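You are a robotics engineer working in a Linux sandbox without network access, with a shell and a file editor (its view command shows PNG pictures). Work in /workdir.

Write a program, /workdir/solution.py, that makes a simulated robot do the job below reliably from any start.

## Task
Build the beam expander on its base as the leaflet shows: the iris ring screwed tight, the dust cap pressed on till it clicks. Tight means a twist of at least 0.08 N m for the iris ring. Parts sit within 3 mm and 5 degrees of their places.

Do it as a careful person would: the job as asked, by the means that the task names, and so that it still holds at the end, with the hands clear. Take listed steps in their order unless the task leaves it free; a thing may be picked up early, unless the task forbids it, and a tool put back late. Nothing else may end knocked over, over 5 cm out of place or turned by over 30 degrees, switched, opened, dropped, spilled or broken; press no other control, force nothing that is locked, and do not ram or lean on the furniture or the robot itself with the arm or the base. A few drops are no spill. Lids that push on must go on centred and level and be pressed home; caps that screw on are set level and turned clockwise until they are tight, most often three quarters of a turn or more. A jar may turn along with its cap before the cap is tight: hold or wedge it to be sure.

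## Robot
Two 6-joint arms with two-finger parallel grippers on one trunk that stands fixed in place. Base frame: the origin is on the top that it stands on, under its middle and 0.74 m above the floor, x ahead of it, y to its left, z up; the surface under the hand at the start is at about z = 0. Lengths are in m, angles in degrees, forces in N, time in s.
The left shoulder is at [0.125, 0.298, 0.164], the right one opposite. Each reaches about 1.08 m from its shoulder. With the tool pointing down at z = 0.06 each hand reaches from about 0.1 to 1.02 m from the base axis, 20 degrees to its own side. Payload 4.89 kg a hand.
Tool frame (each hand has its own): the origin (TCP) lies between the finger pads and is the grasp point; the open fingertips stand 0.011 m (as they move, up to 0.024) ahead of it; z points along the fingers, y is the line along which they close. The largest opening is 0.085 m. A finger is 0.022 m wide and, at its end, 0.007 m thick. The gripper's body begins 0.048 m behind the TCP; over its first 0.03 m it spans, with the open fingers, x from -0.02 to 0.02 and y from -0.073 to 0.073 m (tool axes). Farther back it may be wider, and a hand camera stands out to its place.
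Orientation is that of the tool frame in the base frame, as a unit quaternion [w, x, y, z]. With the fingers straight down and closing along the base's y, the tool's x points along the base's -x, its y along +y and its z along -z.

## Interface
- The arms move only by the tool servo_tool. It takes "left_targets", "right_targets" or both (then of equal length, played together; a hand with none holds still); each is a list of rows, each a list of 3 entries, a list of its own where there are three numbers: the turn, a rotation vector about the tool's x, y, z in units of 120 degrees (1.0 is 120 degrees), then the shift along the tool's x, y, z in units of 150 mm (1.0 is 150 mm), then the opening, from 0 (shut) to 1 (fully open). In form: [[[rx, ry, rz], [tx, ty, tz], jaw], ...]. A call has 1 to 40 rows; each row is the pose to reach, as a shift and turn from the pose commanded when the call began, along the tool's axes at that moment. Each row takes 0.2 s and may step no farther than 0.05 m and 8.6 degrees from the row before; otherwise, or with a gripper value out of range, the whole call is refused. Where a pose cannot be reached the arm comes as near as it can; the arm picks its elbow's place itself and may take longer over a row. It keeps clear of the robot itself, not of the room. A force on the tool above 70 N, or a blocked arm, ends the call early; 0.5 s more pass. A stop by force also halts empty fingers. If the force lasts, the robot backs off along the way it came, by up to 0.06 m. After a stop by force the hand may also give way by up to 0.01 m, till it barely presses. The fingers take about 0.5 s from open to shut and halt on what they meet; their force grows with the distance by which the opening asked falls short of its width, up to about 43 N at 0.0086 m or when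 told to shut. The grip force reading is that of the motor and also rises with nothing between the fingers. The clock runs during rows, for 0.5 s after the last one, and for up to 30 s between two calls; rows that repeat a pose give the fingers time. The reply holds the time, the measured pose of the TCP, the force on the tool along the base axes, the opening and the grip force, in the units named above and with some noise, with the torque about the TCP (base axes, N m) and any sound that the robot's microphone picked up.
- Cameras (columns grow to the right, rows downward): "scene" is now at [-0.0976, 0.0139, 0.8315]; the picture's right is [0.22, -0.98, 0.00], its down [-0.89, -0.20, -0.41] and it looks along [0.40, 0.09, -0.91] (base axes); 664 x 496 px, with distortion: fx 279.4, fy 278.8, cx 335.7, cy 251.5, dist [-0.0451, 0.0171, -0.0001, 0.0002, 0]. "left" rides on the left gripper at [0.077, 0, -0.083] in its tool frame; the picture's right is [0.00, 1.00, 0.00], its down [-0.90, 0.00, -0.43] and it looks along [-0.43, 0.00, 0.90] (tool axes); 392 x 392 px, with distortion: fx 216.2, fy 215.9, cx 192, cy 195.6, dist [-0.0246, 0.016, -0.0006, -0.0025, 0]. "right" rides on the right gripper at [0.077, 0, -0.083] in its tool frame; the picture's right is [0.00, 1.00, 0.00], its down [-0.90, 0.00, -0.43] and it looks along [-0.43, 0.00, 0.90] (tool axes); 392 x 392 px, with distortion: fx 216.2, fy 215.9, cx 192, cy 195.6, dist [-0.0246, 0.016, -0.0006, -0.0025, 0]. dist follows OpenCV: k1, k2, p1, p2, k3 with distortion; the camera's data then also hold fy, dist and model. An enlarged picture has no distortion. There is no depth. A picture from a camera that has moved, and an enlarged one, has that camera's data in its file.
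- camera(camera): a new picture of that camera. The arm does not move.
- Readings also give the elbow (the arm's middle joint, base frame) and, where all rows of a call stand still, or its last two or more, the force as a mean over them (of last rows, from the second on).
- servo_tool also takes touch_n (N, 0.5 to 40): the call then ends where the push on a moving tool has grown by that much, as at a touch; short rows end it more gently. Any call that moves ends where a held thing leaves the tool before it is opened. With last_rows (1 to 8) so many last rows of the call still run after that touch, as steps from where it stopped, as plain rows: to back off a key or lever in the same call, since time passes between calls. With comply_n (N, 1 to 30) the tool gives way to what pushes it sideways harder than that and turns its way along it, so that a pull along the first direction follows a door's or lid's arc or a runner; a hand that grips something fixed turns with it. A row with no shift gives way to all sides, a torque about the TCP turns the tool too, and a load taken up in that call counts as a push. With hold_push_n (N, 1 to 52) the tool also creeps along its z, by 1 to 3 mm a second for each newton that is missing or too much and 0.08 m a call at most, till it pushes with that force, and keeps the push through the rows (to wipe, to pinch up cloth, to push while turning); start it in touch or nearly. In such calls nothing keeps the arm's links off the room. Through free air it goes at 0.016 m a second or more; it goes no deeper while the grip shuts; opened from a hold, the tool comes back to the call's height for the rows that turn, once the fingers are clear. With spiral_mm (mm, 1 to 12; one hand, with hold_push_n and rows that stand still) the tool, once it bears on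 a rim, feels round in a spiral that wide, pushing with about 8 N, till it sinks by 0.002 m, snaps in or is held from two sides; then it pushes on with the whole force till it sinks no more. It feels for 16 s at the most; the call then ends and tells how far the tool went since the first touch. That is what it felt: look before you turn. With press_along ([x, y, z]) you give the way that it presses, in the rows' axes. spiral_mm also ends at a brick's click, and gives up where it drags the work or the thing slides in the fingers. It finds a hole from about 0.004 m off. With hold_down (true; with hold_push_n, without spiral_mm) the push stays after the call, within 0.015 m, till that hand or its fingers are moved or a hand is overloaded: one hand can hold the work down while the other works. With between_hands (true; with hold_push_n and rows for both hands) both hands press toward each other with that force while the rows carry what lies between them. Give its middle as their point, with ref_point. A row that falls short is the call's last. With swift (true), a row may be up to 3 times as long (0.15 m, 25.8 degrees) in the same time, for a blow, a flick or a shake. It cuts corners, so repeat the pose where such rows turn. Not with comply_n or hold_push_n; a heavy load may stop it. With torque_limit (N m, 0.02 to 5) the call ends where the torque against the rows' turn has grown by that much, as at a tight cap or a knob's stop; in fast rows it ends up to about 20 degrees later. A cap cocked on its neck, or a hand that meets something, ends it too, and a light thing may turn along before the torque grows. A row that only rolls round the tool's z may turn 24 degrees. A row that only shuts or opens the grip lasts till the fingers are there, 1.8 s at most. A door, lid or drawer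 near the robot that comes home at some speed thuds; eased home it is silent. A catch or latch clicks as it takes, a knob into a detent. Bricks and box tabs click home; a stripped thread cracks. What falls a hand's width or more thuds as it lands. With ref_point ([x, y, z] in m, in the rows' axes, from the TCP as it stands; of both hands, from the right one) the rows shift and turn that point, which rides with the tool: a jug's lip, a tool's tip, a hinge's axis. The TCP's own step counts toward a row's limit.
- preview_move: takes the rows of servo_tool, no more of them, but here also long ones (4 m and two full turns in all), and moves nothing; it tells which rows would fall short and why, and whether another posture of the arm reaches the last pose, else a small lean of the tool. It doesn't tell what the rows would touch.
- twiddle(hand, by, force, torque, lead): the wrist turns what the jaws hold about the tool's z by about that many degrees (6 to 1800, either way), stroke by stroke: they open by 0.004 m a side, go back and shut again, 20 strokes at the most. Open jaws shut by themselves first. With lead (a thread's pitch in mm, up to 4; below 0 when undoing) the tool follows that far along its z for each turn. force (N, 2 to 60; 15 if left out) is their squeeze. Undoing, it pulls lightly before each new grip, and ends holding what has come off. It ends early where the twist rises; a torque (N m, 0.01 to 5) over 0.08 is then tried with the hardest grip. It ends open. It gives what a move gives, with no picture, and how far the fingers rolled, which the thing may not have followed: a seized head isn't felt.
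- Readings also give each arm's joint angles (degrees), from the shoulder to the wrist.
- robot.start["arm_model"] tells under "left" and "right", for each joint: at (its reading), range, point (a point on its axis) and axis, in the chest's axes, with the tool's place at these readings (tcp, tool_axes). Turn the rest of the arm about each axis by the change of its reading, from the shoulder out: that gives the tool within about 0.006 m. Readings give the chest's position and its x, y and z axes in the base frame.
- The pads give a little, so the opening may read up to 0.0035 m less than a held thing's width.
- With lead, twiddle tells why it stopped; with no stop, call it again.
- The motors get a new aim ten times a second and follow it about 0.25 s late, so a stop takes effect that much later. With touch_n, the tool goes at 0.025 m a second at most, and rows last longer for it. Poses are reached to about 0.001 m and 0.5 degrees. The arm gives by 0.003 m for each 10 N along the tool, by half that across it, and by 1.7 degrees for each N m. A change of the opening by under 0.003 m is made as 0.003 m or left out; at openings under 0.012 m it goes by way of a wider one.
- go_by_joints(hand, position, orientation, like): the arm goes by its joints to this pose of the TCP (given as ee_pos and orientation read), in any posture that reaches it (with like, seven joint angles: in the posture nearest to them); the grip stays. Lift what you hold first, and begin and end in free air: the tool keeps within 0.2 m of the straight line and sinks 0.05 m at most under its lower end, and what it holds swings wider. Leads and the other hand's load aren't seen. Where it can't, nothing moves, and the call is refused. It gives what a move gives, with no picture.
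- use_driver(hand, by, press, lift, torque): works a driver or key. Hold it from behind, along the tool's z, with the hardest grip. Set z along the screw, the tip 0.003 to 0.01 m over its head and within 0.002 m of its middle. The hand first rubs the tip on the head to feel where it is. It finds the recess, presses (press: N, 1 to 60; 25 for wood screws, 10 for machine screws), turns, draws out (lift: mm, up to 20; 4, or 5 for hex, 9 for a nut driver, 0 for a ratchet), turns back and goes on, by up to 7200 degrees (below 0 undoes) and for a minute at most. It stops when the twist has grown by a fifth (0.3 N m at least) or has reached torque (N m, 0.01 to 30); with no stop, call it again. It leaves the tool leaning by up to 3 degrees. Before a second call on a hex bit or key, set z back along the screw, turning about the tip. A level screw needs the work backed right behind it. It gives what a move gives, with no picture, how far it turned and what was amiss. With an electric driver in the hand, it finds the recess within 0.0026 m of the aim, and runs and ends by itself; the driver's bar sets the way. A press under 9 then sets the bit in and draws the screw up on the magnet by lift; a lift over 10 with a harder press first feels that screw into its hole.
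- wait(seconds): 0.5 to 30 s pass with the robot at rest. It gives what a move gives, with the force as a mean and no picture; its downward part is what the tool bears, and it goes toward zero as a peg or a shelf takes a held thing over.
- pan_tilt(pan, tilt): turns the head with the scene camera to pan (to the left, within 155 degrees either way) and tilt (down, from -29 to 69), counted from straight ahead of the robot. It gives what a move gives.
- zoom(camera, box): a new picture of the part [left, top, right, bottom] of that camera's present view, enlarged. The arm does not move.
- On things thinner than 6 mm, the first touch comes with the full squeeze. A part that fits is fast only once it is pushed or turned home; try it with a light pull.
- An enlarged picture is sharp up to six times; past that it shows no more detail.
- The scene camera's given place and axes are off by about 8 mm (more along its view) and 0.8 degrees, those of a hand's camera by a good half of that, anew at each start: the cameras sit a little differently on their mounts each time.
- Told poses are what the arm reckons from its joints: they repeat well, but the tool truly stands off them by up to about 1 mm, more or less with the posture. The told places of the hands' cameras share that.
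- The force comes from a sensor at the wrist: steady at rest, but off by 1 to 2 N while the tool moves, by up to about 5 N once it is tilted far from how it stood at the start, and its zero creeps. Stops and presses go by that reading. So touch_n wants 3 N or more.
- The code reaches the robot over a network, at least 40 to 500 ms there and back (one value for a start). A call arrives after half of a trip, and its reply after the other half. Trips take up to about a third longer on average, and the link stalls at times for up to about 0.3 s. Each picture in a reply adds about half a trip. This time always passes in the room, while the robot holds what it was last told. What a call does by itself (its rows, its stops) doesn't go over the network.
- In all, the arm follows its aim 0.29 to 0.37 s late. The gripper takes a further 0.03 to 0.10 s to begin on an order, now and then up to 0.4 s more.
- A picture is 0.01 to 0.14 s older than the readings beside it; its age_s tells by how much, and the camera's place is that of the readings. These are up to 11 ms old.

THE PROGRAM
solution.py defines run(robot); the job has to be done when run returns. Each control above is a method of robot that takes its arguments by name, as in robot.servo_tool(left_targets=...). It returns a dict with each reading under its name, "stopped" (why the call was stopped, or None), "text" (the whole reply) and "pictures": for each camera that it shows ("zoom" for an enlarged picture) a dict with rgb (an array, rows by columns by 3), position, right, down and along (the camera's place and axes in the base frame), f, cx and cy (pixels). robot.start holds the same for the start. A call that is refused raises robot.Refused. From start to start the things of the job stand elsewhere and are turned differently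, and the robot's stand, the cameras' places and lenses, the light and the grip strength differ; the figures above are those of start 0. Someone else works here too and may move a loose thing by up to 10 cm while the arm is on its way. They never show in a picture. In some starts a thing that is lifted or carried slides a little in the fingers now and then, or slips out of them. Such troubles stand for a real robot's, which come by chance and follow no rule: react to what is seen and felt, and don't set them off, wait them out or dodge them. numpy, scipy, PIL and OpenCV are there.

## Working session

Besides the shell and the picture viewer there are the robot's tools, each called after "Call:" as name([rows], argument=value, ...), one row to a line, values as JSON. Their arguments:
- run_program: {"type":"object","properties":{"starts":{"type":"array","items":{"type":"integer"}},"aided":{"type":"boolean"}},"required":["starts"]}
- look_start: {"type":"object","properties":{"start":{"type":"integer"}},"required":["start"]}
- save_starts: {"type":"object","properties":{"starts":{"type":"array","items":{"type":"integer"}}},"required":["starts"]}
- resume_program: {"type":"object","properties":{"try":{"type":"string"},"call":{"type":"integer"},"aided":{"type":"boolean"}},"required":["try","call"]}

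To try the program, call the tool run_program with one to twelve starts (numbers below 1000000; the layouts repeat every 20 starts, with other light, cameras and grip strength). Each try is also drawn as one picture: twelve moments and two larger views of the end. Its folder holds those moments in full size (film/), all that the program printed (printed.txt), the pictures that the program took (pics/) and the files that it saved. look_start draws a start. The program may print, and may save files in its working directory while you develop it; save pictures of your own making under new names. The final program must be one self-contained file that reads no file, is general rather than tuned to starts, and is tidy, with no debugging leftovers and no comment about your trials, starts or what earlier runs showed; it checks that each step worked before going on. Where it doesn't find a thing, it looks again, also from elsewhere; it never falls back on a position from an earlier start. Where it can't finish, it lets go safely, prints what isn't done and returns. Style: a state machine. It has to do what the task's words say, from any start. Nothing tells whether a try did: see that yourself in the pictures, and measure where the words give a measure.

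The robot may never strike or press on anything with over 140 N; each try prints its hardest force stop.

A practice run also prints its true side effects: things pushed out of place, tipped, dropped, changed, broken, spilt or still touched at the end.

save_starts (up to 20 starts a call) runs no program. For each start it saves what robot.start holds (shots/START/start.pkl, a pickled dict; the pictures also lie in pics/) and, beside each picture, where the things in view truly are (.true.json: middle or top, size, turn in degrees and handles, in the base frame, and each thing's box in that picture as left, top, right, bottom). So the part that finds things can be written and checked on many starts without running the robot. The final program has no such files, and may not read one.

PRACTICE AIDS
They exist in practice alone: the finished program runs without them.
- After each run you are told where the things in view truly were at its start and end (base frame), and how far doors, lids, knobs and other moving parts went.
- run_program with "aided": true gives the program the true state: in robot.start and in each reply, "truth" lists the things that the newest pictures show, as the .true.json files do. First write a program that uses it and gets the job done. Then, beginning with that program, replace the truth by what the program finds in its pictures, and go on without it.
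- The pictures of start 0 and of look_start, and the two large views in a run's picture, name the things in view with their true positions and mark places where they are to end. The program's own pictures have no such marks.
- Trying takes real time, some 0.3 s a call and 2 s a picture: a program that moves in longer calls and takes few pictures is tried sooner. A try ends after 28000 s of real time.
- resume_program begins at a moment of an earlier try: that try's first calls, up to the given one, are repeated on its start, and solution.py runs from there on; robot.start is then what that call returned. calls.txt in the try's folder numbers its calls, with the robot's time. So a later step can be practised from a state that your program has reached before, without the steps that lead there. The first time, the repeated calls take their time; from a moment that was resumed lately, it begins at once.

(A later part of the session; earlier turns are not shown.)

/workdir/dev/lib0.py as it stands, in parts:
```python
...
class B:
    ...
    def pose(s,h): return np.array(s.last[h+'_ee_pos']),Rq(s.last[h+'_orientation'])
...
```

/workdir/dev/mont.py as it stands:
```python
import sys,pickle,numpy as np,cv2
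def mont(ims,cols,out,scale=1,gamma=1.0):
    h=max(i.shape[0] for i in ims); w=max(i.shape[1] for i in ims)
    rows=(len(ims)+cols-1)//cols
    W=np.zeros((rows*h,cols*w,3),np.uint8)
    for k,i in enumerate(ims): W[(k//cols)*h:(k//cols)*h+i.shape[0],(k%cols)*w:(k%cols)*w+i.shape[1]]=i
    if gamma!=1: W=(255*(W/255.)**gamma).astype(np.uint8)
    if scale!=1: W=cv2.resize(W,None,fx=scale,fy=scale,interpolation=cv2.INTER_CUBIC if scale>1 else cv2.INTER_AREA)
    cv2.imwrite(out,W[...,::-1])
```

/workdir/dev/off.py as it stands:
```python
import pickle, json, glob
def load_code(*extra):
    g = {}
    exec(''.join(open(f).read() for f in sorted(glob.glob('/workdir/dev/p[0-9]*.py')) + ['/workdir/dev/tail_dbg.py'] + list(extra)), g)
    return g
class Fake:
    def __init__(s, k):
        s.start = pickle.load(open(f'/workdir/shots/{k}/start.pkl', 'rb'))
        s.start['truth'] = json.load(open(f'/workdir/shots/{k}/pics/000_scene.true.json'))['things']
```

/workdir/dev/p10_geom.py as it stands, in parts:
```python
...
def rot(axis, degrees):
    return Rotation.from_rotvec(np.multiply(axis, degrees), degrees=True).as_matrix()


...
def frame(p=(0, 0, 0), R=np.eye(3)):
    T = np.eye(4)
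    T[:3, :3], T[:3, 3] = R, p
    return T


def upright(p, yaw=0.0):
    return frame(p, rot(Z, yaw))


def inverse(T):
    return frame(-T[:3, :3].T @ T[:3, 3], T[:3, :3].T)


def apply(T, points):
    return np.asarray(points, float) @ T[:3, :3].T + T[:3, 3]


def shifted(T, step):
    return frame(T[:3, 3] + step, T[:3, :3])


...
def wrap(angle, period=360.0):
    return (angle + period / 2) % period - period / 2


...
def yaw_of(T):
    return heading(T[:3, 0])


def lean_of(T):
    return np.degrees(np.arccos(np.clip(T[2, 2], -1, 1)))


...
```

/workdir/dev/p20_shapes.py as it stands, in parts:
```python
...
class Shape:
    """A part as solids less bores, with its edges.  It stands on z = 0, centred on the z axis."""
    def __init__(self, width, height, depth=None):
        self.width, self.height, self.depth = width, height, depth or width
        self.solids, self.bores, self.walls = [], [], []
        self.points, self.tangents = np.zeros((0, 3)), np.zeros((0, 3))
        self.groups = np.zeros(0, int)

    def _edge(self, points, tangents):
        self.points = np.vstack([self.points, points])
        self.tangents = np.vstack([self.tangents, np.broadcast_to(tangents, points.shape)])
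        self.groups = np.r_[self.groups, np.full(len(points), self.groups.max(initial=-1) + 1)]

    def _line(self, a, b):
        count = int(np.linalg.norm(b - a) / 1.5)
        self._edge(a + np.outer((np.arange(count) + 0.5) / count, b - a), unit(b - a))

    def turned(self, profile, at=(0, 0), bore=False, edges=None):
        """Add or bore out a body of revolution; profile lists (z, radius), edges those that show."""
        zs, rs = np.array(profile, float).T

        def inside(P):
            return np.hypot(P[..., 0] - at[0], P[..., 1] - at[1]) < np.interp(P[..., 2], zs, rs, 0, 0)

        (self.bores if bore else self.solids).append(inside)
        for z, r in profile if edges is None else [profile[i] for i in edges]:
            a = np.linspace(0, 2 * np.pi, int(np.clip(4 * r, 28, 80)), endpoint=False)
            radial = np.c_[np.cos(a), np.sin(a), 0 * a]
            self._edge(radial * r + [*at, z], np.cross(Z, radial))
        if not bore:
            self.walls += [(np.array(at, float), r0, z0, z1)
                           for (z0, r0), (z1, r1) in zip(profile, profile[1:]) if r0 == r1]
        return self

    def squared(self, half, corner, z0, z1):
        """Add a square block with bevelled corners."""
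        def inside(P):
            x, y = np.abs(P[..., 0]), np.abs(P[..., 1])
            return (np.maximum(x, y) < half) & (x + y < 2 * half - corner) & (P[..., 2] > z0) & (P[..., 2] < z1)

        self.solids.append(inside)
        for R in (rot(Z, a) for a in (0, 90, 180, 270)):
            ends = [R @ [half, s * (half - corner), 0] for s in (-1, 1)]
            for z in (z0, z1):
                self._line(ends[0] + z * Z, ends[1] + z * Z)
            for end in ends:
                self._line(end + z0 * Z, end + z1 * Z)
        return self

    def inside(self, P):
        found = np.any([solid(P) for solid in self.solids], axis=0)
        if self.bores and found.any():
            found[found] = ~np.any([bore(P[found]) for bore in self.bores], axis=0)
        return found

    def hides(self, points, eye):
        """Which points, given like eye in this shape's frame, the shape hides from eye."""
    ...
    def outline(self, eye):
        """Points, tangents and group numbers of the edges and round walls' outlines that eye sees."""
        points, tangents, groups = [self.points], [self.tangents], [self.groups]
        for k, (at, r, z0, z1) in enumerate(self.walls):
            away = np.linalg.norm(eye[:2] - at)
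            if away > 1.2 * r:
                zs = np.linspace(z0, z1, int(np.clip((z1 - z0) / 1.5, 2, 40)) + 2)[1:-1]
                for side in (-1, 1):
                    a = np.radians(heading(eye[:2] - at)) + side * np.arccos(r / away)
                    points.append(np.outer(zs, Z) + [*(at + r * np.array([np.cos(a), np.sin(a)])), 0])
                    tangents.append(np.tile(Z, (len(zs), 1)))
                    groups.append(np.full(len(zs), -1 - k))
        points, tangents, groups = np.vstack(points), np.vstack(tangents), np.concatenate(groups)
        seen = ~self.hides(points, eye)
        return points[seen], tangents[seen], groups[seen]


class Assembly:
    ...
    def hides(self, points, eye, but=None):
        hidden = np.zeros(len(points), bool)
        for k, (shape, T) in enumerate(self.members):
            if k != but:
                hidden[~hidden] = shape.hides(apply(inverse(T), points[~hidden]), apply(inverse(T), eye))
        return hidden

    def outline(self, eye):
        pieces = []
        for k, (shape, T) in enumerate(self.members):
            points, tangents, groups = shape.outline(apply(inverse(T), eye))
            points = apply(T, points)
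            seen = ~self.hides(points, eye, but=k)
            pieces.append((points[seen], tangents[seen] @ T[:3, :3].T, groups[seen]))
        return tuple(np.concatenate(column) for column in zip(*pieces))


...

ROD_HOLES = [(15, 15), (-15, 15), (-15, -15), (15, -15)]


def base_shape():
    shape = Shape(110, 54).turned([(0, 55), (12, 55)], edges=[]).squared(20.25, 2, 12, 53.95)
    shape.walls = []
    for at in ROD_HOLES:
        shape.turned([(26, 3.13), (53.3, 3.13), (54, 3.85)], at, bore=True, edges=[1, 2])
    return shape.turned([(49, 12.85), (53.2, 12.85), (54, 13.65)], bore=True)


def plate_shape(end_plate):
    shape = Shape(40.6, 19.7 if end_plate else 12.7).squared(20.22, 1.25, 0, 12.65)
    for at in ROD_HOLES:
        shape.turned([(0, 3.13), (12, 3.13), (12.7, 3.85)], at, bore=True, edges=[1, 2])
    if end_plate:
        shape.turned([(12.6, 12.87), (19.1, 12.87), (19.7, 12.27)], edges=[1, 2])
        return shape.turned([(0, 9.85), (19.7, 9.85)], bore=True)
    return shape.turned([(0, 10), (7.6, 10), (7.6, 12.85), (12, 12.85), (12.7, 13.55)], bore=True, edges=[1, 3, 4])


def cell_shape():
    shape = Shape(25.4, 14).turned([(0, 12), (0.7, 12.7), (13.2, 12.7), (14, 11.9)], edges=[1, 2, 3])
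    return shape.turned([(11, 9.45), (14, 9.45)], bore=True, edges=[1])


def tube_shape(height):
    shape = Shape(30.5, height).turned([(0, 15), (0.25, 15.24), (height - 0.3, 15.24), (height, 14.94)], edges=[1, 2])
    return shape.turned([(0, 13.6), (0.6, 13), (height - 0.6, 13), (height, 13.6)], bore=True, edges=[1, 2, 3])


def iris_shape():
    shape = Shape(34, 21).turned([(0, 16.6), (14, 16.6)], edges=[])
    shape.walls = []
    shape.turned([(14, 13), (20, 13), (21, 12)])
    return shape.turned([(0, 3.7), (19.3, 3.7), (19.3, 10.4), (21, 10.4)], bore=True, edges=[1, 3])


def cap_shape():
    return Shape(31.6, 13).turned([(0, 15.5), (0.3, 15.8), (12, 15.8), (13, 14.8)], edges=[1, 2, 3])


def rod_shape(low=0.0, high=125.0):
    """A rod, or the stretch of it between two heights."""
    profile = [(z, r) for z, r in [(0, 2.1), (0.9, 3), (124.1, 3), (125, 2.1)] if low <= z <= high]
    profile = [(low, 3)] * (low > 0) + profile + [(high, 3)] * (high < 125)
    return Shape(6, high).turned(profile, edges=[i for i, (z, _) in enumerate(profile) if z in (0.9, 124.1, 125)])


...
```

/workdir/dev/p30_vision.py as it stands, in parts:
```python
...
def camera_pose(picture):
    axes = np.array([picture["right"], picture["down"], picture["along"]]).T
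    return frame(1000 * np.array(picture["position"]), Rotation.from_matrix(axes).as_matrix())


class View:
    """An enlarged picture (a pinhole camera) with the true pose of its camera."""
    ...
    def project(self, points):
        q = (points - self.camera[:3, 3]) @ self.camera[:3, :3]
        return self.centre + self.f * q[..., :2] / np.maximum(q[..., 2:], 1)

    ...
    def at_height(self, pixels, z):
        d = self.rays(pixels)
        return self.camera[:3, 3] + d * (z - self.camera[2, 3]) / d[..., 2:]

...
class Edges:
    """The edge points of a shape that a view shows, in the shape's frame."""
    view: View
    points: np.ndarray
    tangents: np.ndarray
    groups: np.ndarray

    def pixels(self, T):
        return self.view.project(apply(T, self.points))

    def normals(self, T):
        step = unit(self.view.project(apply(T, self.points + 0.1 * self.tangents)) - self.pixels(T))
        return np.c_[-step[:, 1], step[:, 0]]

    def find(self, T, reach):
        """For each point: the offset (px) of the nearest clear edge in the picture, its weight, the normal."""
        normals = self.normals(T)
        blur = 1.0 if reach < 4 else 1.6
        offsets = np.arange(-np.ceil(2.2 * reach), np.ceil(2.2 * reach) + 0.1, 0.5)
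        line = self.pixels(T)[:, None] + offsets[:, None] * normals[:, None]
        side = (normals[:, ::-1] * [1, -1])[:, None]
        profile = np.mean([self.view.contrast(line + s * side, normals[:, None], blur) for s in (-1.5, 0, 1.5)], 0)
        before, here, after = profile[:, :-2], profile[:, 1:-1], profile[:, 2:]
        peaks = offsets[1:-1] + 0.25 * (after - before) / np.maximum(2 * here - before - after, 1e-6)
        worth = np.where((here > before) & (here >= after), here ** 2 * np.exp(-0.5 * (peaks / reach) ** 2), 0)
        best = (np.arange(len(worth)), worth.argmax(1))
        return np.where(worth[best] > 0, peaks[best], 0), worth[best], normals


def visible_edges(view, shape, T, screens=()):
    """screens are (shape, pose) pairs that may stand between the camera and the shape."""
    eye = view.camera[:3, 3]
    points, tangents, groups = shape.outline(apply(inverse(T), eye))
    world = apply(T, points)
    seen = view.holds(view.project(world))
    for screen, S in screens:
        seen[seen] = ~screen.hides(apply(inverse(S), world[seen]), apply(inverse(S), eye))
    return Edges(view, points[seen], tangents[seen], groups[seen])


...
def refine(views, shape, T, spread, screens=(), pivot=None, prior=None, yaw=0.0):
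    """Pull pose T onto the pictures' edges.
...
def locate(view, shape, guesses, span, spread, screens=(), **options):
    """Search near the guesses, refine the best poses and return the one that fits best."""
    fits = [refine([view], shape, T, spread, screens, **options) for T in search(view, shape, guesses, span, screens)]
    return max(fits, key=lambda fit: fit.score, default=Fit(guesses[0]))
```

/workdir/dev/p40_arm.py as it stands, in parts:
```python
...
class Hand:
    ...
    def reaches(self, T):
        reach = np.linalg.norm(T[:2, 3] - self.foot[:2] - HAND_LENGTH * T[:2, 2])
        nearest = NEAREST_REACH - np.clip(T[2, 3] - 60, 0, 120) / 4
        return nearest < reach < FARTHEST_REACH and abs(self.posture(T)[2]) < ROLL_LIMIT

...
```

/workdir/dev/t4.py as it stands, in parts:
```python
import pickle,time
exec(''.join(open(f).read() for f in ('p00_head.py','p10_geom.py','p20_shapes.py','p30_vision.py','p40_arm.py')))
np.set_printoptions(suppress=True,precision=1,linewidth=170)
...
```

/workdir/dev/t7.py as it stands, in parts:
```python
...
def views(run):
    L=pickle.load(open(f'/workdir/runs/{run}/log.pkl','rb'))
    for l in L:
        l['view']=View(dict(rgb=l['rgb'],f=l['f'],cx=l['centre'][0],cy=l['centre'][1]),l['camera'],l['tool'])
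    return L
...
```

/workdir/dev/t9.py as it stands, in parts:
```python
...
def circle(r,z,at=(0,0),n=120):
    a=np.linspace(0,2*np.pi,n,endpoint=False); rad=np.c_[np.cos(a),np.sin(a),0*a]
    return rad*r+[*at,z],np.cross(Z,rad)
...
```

View /workdir/pics/a.png

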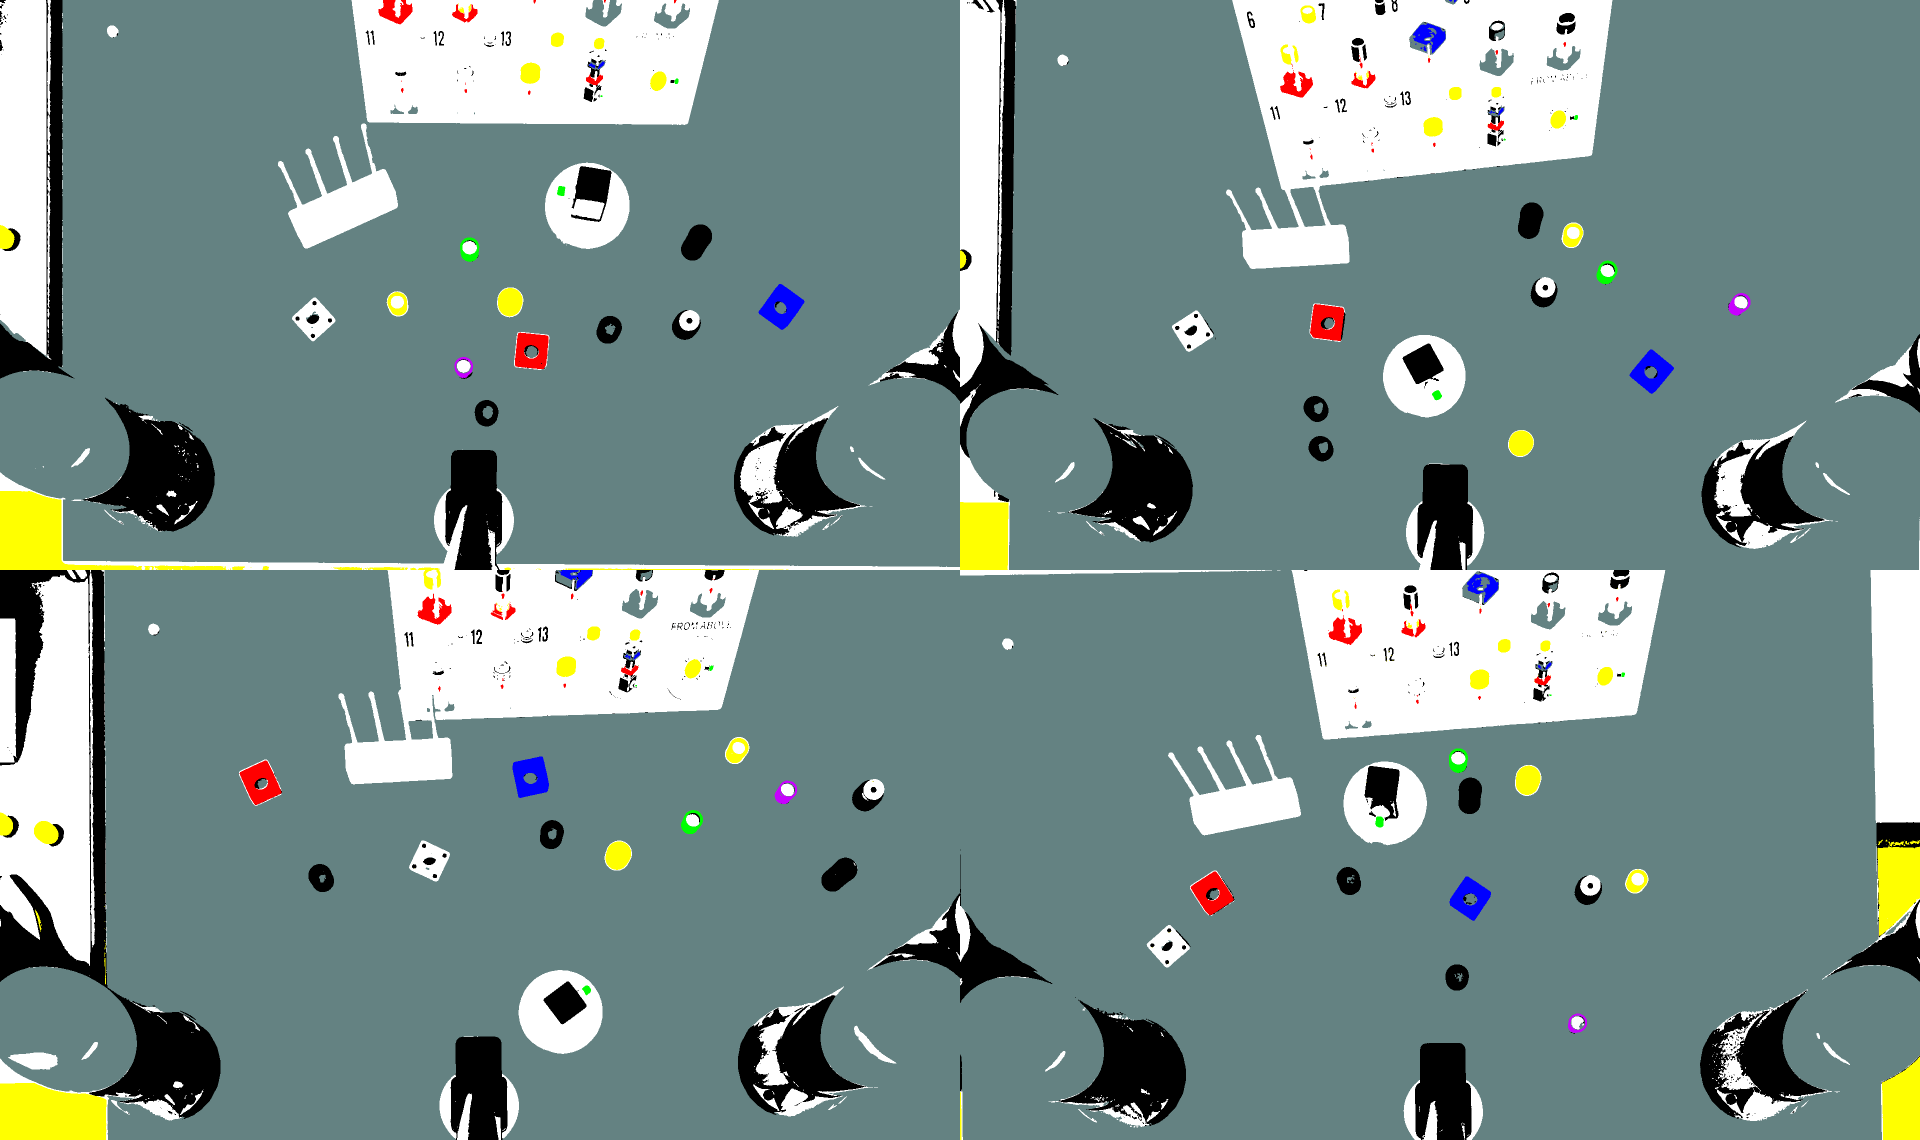

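```bash
cd /workdir/dev
python3 - <<'EOF'
s=open('p20_shapes.py').read()
s=s.replace('''        self.points, self.tangents = np.zeros((0, 3)), np.zeros((0, 3))
        self.groups = np.zeros(0, int)
''','''        self.points, self.tangents, self.hull = np.zeros((3, 0, 3))
''')
s=s.replace('''        self.groups = np.r_[self.groups, np.full(len(points), self.groups.max(initial=-1) + 1)]
''','')
a=s.index('        for z, r in profile if edges is None'); b=s.index('        if not bore:')
s=s[:a]+'''        for k, (z, r) in enumerate(profile):
            a = np.linspace(0, 2 * np.pi, int(np.clip(4 * r, 28, 80)), endpoint=False)
            radial = np.c_[np.cos(a), np.sin(a), 0 * a]
            self.hull = np.vstack([self.hull, radial * r + [*at, z]])
            if edges is None or k in edges:
                self._edge(radial * r + [*at, z], np.cross(Z, radial))
'''+s[b:]
a=s.index('    def squared('); b=s.index('    def inside(self, P):')
s=s[:a]+'''    def boxed(self, half_x, half_y, corner, z0, z1):
        """Add a block with bevelled corners."""
        def inside(P):
            x, y = half_x - np.abs(P[..., 0]), half_y - np.abs(P[..., 1])
            return (np.minimum(x, y) > 0) & (x + y > corner) & (P[..., 2] > z0) & (P[..., 2] < z1)

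        self.solids.append(inside)
        sides = [[[s * half_x, t * (half_y - corner), 0] for t in (-1, 1)] for s in (-1, 1)]
        sides += [[[t * (half_x - corner), s * half_y, 0] for t in (-1, 1)] for s in (-1, 1)]
        for ends in np.array(sides, float):
            self.hull = np.vstack([self.hull, ends + z0 * Z, ends + z1 * Z])
            for z in (z0, z1):
                self._line(*(ends + z * Z))
            for end in ends:
                self._line(end + z0 * Z, end + z1 * Z)
        return self

'''+s[b:]
s=s.replace('"""Points, tangents and group numbers of the edges and round walls\' outlines that eye sees."""','"""Points and tangents of the edges, and of the round walls\' outlines, that eye sees."""')
s=s.replace('''        points, tangents, groups = [self.points], [self.tangents], [self.groups]
        for k, (at, r, z0, z1) in enumerate(self.walls):''','''        points, tangents = [self.points], [self.tangents]
        for at, r, z0, z1 in self.walls:''')
s=s.replace('''                    groups.append(np.full(len(zs), -1 - k))
        points, tangents, groups = np.vstack(points), np.vstack(tangents), np.concatenate(groups)
        seen = ~self.hides(points, eye)
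        return points[seen], tangents[seen], groups[seen]''','''        points, tangents = np.vstack(points), np.vstack(tangents)
        seen = ~self.hides(points, eye)
        return points[seen], tangents[seen]''')
s=s.replace('points, tangents, groups = shape.outline(apply(inverse(T), eye))','points, tangents = shape.outline(apply(inverse(T), eye))').replace(', groups[seen]))','))')
s=s.replace('.squared(20.25, 2, 12, 53.95)','.boxed(20.25, 20.25, 2, 12, 53.95)').replace('.squared(20.22, 1.25, 0, 12.65)','.boxed(20.22, 20.22, 1.25, 0, 12.65)')
s=s.replace('''ROD_HOLES = [(15, 15), (-15, 15), (-15, -15), (15, -15)]
''','''ROD_HOLES = [(15, 15), (-15, 15), (-15, -15), (15, -15)]
STAND_HOLES = [(-51, 0), (-17, 0), (17, 0), (51, 0)]


def stand_shape():
    shape = Shape(136, 26, 36).boxed(68, 18, 2, 0, 25.95)
    for at in STAND_HOLES:
        shape.turned([(4, 3.9), (26, 3.9)], at, bore=True, edges=[1])
    return shape
''')
open('p20_shapes.py','w').write(s)
s=open('p30_vision.py').read()
s=s.replace('    groups: np.ndarray\n','').replace('points, tangents, groups = shape.outline','points, tangents = shape.outline').replace(', groups[seen])',')')
open('p30_vision.py','w').write(s)
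EOF
git -C /workdir status >/dev/null 2>&1 || echo nogit
rm p50_bench.py
cat > p35_kit.py <<'EOF'


# ---------------------------------------------------------------- the kit

UPRIGHT, LYING, UPSIDE_DOWN = 0, 90, 180


@dataclass(frozen=True, eq=False)
class Kind:
    """A sort of part and the way it is put on."""
    name: str
    shape: Shape
    colour: str
    low: float = 2.0         # how far above its underside the fingertips stay
    entry: float = 0.0       # how far above its seat it first meets what guides it
    tilts: tuple = (0,)      # the tool's tilts with which it can be seated
    square: bool = False
    two_way: bool = False    # either end may be up

    @property
    def radius(self):
        return self.shape.width * (0.68 if self.square else 0.5)

    def resting(self, at, yaw=0.0, pitch=UPRIGHT, floor=0.0):
        """The pose of such a part with its middle over a point."""
        middle = floor + (self.shape.width if pitch == LYING else self.shape.height) / 2
        return upright((*at[:2], middle), yaw) @ frame(R=rot(Y, pitch)) @ frame(-self.shape.height / 2 * Z)


BASE = Kind("base", base_shape(), "any", square=True)
STAND = Kind("rod stand", stand_shape(), "pale", square=True)
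GREEN = Kind("green lens cell", cell_shape(), "green", low=6, entry=5)
GOLD = Kind("gold waveplate cell", cell_shape(), "yellow", low=9.5, entry=5)
PURPLE = Kind("purple lens cell", cell_shape(), "purple", low=6.5, entry=5)
SHORT_TUBE = Kind("short lens tube", tube_shape(15), "black", low=5, entry=10, two_way=True)
LONG_TUBE = Kind("long lens tube", tube_shape(30), "black", low=22, entry=10, two_way=True)
ROD = Kind("cage rod", rod_shape(), "pale", low=97, entry=28, tilts=(0, 20, 45), two_way=True)
RED = Kind("red cage plate", plate_shape(False), "red", entry=82, tilts=(43,), square=True)
BLUE = Kind("blue cage plate", plate_shape(False), "blue", low=2.5, entry=40, square=True)
SILVER = Kind("silver end plate", plate_shape(True), "pale", low=2.5, entry=12, square=True)
IRIS = Kind("iris ring", iris_shape(), "black", low=4, entry=7)
CAP = Kind("dust cap", cap_shape(), "yellow", low=3, entry=7)

# The leaflet's steps: what goes on, and where its underside sits on the base.
STEPS = [(GREEN, (0, 0, 49)), (SHORT_TUBE, (0, 0, 54)), *[(ROD, (*at, 26)) for at in ROD_HOLES],
         (RED, (0, 0, 69)), (GOLD, (0, 0, 76.7)), (LONG_TUBE, (0, 0, 81.7)), (BLUE, (0, 0, 111.7)),
         (PURPLE, (0, 0, 119.4)), (SHORT_TUBE, (0, 0, 124.4)), (SILVER, (0, 0, 139.4)),
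         (IRIS, (0, 0, 152.1)), (CAP, (0, 0, 166.1))]


@dataclass(eq=False)
class Part:
    kind: Kind
    pose: np.ndarray

    def middle(self):
        return apply(self.pose, self.kind.shape.height / 2 * Z)

    def heights(self):
        """How low and how high it reaches."""
        z = apply(self.pose, self.kind.shape.hull)[:, 2]
        return z.min(), z.max()

    def pitch(self):
        return 90 * round(lean_of(self.pose) / 90)

    def spine(self):
        """The part as spheres along its axis."""
        height, radius = self.kind.shape.height, self.kind.radius
        count = int(np.ceil(height / max(radius, 10)))
        return np.c_[apply(self.pose, np.outer((np.arange(count) + 0.5) / count * height, Z)), np.full(count, radius)]

    def posts(self):
        """The part as upright cylinders: (x, y, radius, top)."""
        if self.kind is STAND:
            return [(*apply(self.pose, x * X)[:2], 22, 27) for x in np.linspace(-54, 54, 7)]
        if self.pitch() != LYING:
            return [(*self.middle()[:2], self.kind.radius, self.heights()[1])]
        return [(x, y, r + 2, z + r) for x, y, z, r in self.spine()]
EOF
cat > p36_survey.py <<'EOF'


# ---------------------------------------------------------------- finding things on the table

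PLAN_SCALE = 1.5
TABLE_COLOUR = np.array([0.40, 0.49, 0.51], np.float32)
HUES = {"red": (0, 18), "yellow": (45, 22), "green": (135, 30), "blue": (222, 20), "purple": (280, 30)}


class Plan(View):
    """Views from one place, joined into one that looks straight down on a stretch of the table."""

    def __init__(self, views, low, high):
        eye, axes = views[0].camera[:3, 3], np.array([-Y, -X, -Z]).T
        size = (PLAN_SCALE * np.subtract(high, low)[::-1]).astype(int)
        f, (cy, cx) = PLAN_SCALE * eye[2], PLAN_SCALE * (high - eye[:2])
        total = np.zeros((*size[::-1], 4), np.float32)
        for view in views:
            lens = np.array([[view.f, 0, view.centre[0]], [0, view.f, view.centre[1]], [0, 0, 1]])
            warp = np.array([[f, 0, cx], [0, f, cy], [0, 0, 1]]) @ axes.T @ view.camera[:3, :3] @ np.linalg.inv(lens)
            weight = np.outer(*(np.bartlett(n) for n in view.size[::-1]))[..., None]
            total += cv2.warpPerspective(np.dstack([view.rgb * weight, weight]).astype(np.float32), warp, size)
        super().__init__(dict(rgb=total[..., :3] / (total[..., 3:] + 1e-6), f=f, cx=cx, cy=cy), frame(eye, axes))
        self.masks = self._sort_colours()

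    def _sort_colours(self):
        """A mask for each colour of the kit, with the bare table as the measure of the light."""
        rgb = cv2.GaussianBlur(self.rgb / 255, (0, 0), 0.8)
        hue, strength, value = cv2.split(cv2.cvtColor(rgb, cv2.COLOR_RGB2HSV))
        bare = (abs(hue - 190) < 35) & (abs(strength - 0.22) < 0.14) & (value > 0.2)
        light = cv2.resize(np.dstack([rgb * bare[..., None], bare]), self.size // 24, interpolation=cv2.INTER_AREA)
        light = cv2.GaussianBlur(light, (0, 0), 1.5) + 1e-3 * light.mean((0, 1)) + 1e-9
        rgb = rgb * TABLE_COLOUR / cv2.resize(light[..., :3] / light[..., 3:], self.size)
        hue, strength, value = cv2.split(cv2.cvtColor(rgb, cv2.COLOR_RGB2HSV))
        masks = {name: (strength > 0.42) & (value > 0.13) & (abs(wrap(hue - middle)) < half)
                 for name, (middle, half) in HUES.items()}
        vivid = np.any(list(masks.values()), 0)
        masks["black"] = ~vivid & (value < 0.29)
        masks["pale"] = ~vivid & (value >= 0.29) & (rgb[..., 0] > 0.93 * rgb[..., 2])
        masks["any"] = vivid | masks["black"] | masks["pale"]
        return {name: ndimage.binary_fill_holes(mask).astype(np.uint8) for name, mask in masks.items()}

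    def blank(self, posts):
        """Leave out of the masks what these posts cover."""
        ring = np.array([rot(Z, a) @ X for a in range(0, 360, 30)])
        for x, y, radius, top in posts:
            corners = self.project(np.vstack([[x, y, z] + (radius + 1) * ring for z in (0, top)]))
            for mask in self.masks.values():
                cv2.fillConvexPoly(mask, cv2.convexHull(np.clip(corners, -1e4, 1e4).astype(np.int32)), 0)

    def backdrop(self):
        """Posts for what rises behind the work: the leaflet, which leans back, and the wall."""
        side, radius = int(150 * PLAN_SCALE), 16
        wide = cv2.morphologyEx(self.masks["any"], cv2.MORPH_OPEN, np.ones((side // 2, side)),
                                borderType=cv2.BORDER_CONSTANT, borderValue=0)
        wide[int(self.project(380 * X)[1]):] = 0
        depth = np.cumsum(wide[::-1], 0)[::-1] / PLAN_SCALE
        posts = []
        for column in range(0, self.size[0], int(24 * PLAN_SCALE)):
            if depth[0, column] > 2 * radius:
                x, y, _ = self.at_height((column, np.flatnonzero(wide[:, column])[-1]), 0)
                posts += [(x + back, y, radius, min(2 * (back + radius), 270)) for back in range(radius, 170, 22)]
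        return posts

    def spot(self, kind, pitch, count):
        """The likeliest few places for a part, by its outline in its colour's mask: (match, pose)."""
        shrink = 3
        mask = cv2.resize(self.masks[kind.colour].astype(np.float32), None, fx=1 / shrink, fy=1 / shrink,
                          interpolation=cv2.INTER_AREA)
        reach = int(max(kind.shape.width, kind.shape.height) * 0.7 * PLAN_SCALE / shrink) + 8
        period = 180 if pitch == LYING or kind is STAND else 90 if kind.square and kind is not BASE else 1
        yaws, matches = np.arange(0, period, 3 if kind is ROD else 10), []
        for yaw in yaws:
            outline = reach - apply(kind.resting((0, 0), yaw, pitch), kind.shape.hull)[:, 1::-1] * PLAN_SCALE / shrink
            inner = cv2.fillConvexPoly(np.zeros((2 * reach + 1,) * 2, np.uint8),
                                       cv2.convexHull(np.round(outline).astype(np.int32)), 1)
            away = cv2.distanceTransform(1 - inner, cv2.DIST_L2, 3)
            outer = (away > 2) & (away < 6)
            matches.append(cv2.filter2D(mask, -1, inner / inner.sum() - outer / outer.sum()))
        match, best = np.max(matches, 0), np.argmax(matches, 0)
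        found = []
        while len(found) < count and match.max() > 0.5:
            row, column = np.unravel_index(match.argmax(), match.shape)
            T = kind.resting((0, 0), yaws[best[row, column]], pitch)
            at = self.at_height(shrink * np.array([column, row]) + (shrink - 1) / 2, Part(kind, T).middle()[2])
            found.append((match[row, column], shifted(T, at * [1, 1, 0])))
            cv2.circle(match, (int(column), int(row)), reach // 2, 0, -1)
        return found

    def recognise(self, kind, pitches, count=1, floor=lambda point: 0.0):
        """Parts that the plan may show, each with how well it does so."""
        found = []
        for pitch in pitches:
            for match, T in self.spot(kind, pitch, count + 2):
                middle = Part(kind, T).middle()
                T = shifted(T, (middle - self.camera[:3, 3]) * floor(middle) / (middle[2] - self.camera[2, 3]))
                turns = range(0, 90, 6) if kind is BASE else (-5, 0, 5) if kind.square or pitch == LYING else (0,)
                fit = locate(self, kind.shape, [turned(T, rot(Z, turn), middle) for turn in turns], 5,
                             (4, 4, 0, 0, 0, 5), pivot=kind.shape.height / 2)
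                found.append((match * fit.score, Part(kind, fit.pose)))
        return sorted(found, key=lambda entry: -entry[0])
EOF
cat > s5.py <<'EOF'
from off import *
import time,sys
from mont import mont
globals().update(load_code())
def load(s): return pickle.load(open(f'/workdir/runs/022_start{s}/tiles.pkl','rb'))
for s in map(int,sys.argv[1:]):
    d=load(s); t0=time.time()
    plan=Plan([View(t,camera_pose(t)) for t in d['tiles']],np.array([-40,-640]),np.array([720,640]))
    posts=plan.backdrop(); plan.blank(posts); print(s,len(posts),'foot',np.min(posts,0),np.max(posts,0),time.time()-t0)
    truth=[(t['name'],1000*np.array(t['centre'])) for t in d['truth']]
    def who(p):
        n,c=min(truth,key=lambda t:np.linalg.norm(t[1][:2]-p[:2]-off)); e=np.linalg.norm(c[:2]-p[:2]-off)
        return f"{n.split()[0]}{e:.0f}" if e<25 else f"?{p[0]:.0f},{p[1]:.0f}"
    off=0
    f=plan.recognise(BASE,[UPRIGHT]); off=truth[0][1][:2]-f[0][1].pose[:2,3]; print(' base',[round(w,2) for w,p in f],off,wrap(yaw_of(f[0][1].pose)-d['truth'][0]['yaw'],90))
    plan.blank([(*f[0][1].pose[:2,3],29,54)])
    f=plan.recognise(STAND,[UPRIGHT]); st=f[0][1]; rods=np.array([c for n,c in truth if n=='cage rod']); print(' stand',[round(w,2) for w,p in f],rods.mean(0)[:2]-off-st.pose[:2,3])
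    R=[refine([plan],ROD.shape,st.pose@upright((*at,4)),(1,1,0,2,2,0),[(STAND.shape,st.pose)],pivot=10) for at in STAND_HOLES]; print(' rods',[round(r.score,2) for r in R])
    plan.blank(st.posts()+[(*r.pose[:2,3],5,130) for r in R])
    for kind in dict.fromkeys(k for k,_ in STEPS):
        f=plan.recognise(kind,[LYING] if kind is ROD else [UPRIGHT,LYING],2 if kind is SHORT_TUBE else 1)
        print('  ',kind.name,[f"{who(p.middle())}/{p.pitch()}:{w:.2f}" for w,p in f if w>.15])
    print(time.time()-t0)
EOF
python3 s5.py 20 22 37
```

```text
nogit
20 140 foot [476. -80.  16.  64.] [734.67 376.    16.   270.  ] 0.9484431743621826
 base [np.float64(0.82), np.float64(0.18), np.float64(0.08)] [-2.36 -0.15] 0.35860218635795604
 stand [np.float64(0.65), np.float64(0.32), np.float64(0.11)] [ 1.96 -0.15]
 rods [np.float64(0.83), np.float64(0.77), np.float64(0.85), np.float64(0.84)]
   green lens cell ['green1/0:0.82', 'green7/90:0.44']
   short lens tube ['short1/0:0.74', 'short1/0:0.68', 'iris3/0:0.57', 'long8/0:0.45', 'long9/90:0.38', 'short8/90:0.36', 'short9/90:0.34', 'iris7/90:0.30']
   cage rod ['?456,-12/90:0.55', '?-31,11/90:0.37']
   red cage plate ['red1/0:0.84', 'red15/90:0.35', 'red2/90:0.26']
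   gold waveplate cell ['gold1/0:0.87', 'gold5/90:0.44', 'dust11/90:0.28', 'dust2/0:0.23', '?215,-545/90:0.18']
   long lens tube ['short3/0:0.55', 'iris3/0:0.51', 'short8/0:0.49', 'long2/90:0.37', 'iris1/90:0.33', 'short10/90:0.23']
   blue cage plate ['blue1/0:0.84', 'blue7/90:0.21', 'blue24/90:0.20']
   purple lens cell ['purple1/0:0.82', 'purple5/90:0.43']
   silver end plate ['silver3/0:0.75', 'red1/0:0.70', 'gold5/90:0.22', 'dust13/90:0.18']
   iris ring ['iris1/0:0.78', 'short4/90:0.50', 'short5/90:0.45', 'iris7/90:0.43', 'short10/0:0.41', 'short6/0:0.40']
   dust cap ['dust1/0:0.79', 'gold2/0:0.30', 'dust11/90:0.25', 'gold7/90:0.24']
6.996559143066406
22 133 foot [ 570.67 -272.     16.     64.  ] [776.67 160.    16.   270.  ] 0.9451406002044678
 base [np.float64(0.75), np.float64(0.14), np.float64(0.11)] [-22.27  -3.86] -0.928878621906378
 stand [np.float64(0.51), np.float64(0.12), np.float64(0.09)] [-3.09 -2.45]
 rods [np.float64(0.86), np.float64(0.81), np.float64(0.75), np.float64(0.84)]
   green lens cell ['green2/0:0.83', 'green8/90:0.40']
   short lens tube ['short3/0:0.75', 'short2/0:0.72', 'long9/0:0.43', 'short11/90:0.31', 'short7/90:0.30', 'long1/0:0.22', 'long5/90:0.22', '?477,563/90:0.18']
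   cage rod ['?-38,-467/90:0.60', '?-37,-422/90:0.52', '?-37,-364/90:0.49']
   red cage plate ['red3/0:0.87', 'red15/90:0.47', 'red3/90:0.43']
   gold waveplate cell ['gold3/0:0.87', '?398,630/0:0.64', '?398,629/90:0.52', 'dust10/90:0.38', 'gold9/90:0.35', 'dust2/0:0.26']
   long lens tube ['long1/0:0.55', 'short6/0:0.52', 'long2/90:0.51', 'short8/0:0.47', 'short6/90:0.33', 'short2/90:0.25']
   blue cage plate ['blue4/0:0.83', 'blue4/90:0.24', '?289,-382/90:0.22']
   purple lens cell ['purple3/0:0.81', 'purple8/90:0.37']
   silver end plate ['silver4/0:0.81', 'red3/0:0.76', 'gold5/90:0.18', '?22,419/90:0.17', 'dust12/90:0.17']
   iris ring ['long5/90:0.67', 'short7/90:0.45', 'short7/90:0.41', 'short11/0:0.41', 'short9/0:0.38', 'long9/0:0.22']
   dust cap ['dust2/0:0.76', '?396,632/90:0.44', '?398,635/0:0.44', 'gold1/0:0.31', 'dust11/90:0.24', 'gold11/90:0.22']
7.2051591873168945
37 140 foot [ 521.33 -272.     16.     64.  ] [792. 184.  16. 270.] 0.8787689208984375
 base [np.float64(0.73), np.float64(0.11), np.float64(0.08)] [12.7 -0.7] 1.3210640217643856
 stand [np.float64(0.52), np.float64(0.12), np.float64(0.09)] [2.53 2.16]
 rods [np.float64(0.79), np.float64(0.79), np.float64(0.8), np.float64(0.83)]
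   green lens cell ['green1/0:0.87', 'green8/90:0.52']
   short lens tube ['short5/0:0.74', 'short2/0:0.71', 'long9/90:0.46', 'long11/0:0.39', 'short10/90:0.37', 'short6/90:0.34', '?358,-587/90:0.17']
   cage rod ['?715,609/90:0.79', '?716,570/90:0.68', '?717,508/90:0.68']
   red cage plate ['red5/0:0.81', 'red17/90:0.41', 'red4/90:0.36']
   gold waveplate cell ['gold7/0:0.85', 'dust11/90:0.41', 'gold10/90:0.39', 'dust2/0:0.24']
   long lens tube ['short2/0:0.55', 'long2/0:0.53', 'short7/0:0.46', 'long2/90:0.38', 'short4/90:0.29', 'short9/90:0.21']
   blue cage plate ['blue3/0:0.83', 'blue15/90:0.21', 'blue13/90:0.17']
   purple lens cell ['purple8/0:0.80', 'purple9/90:0.31']
   silver end plate ['silver5/0:0.78', 'gold5/90:0.24', '?225,626/90:0.21', 'dust5/90:0.21']
   iris ring ['long6/90:0.69', 'short4/90:0.43', 'short4/90:0.43', 'short2/0:0.40', 'short10/0:0.31', 'long10/0:0.29']
   dust cap ['dust3/0:0.82', 'gold5/0:0.31', 'dust12/90:0.25', 'gold11/90:0.24']
7.04509711265564
```

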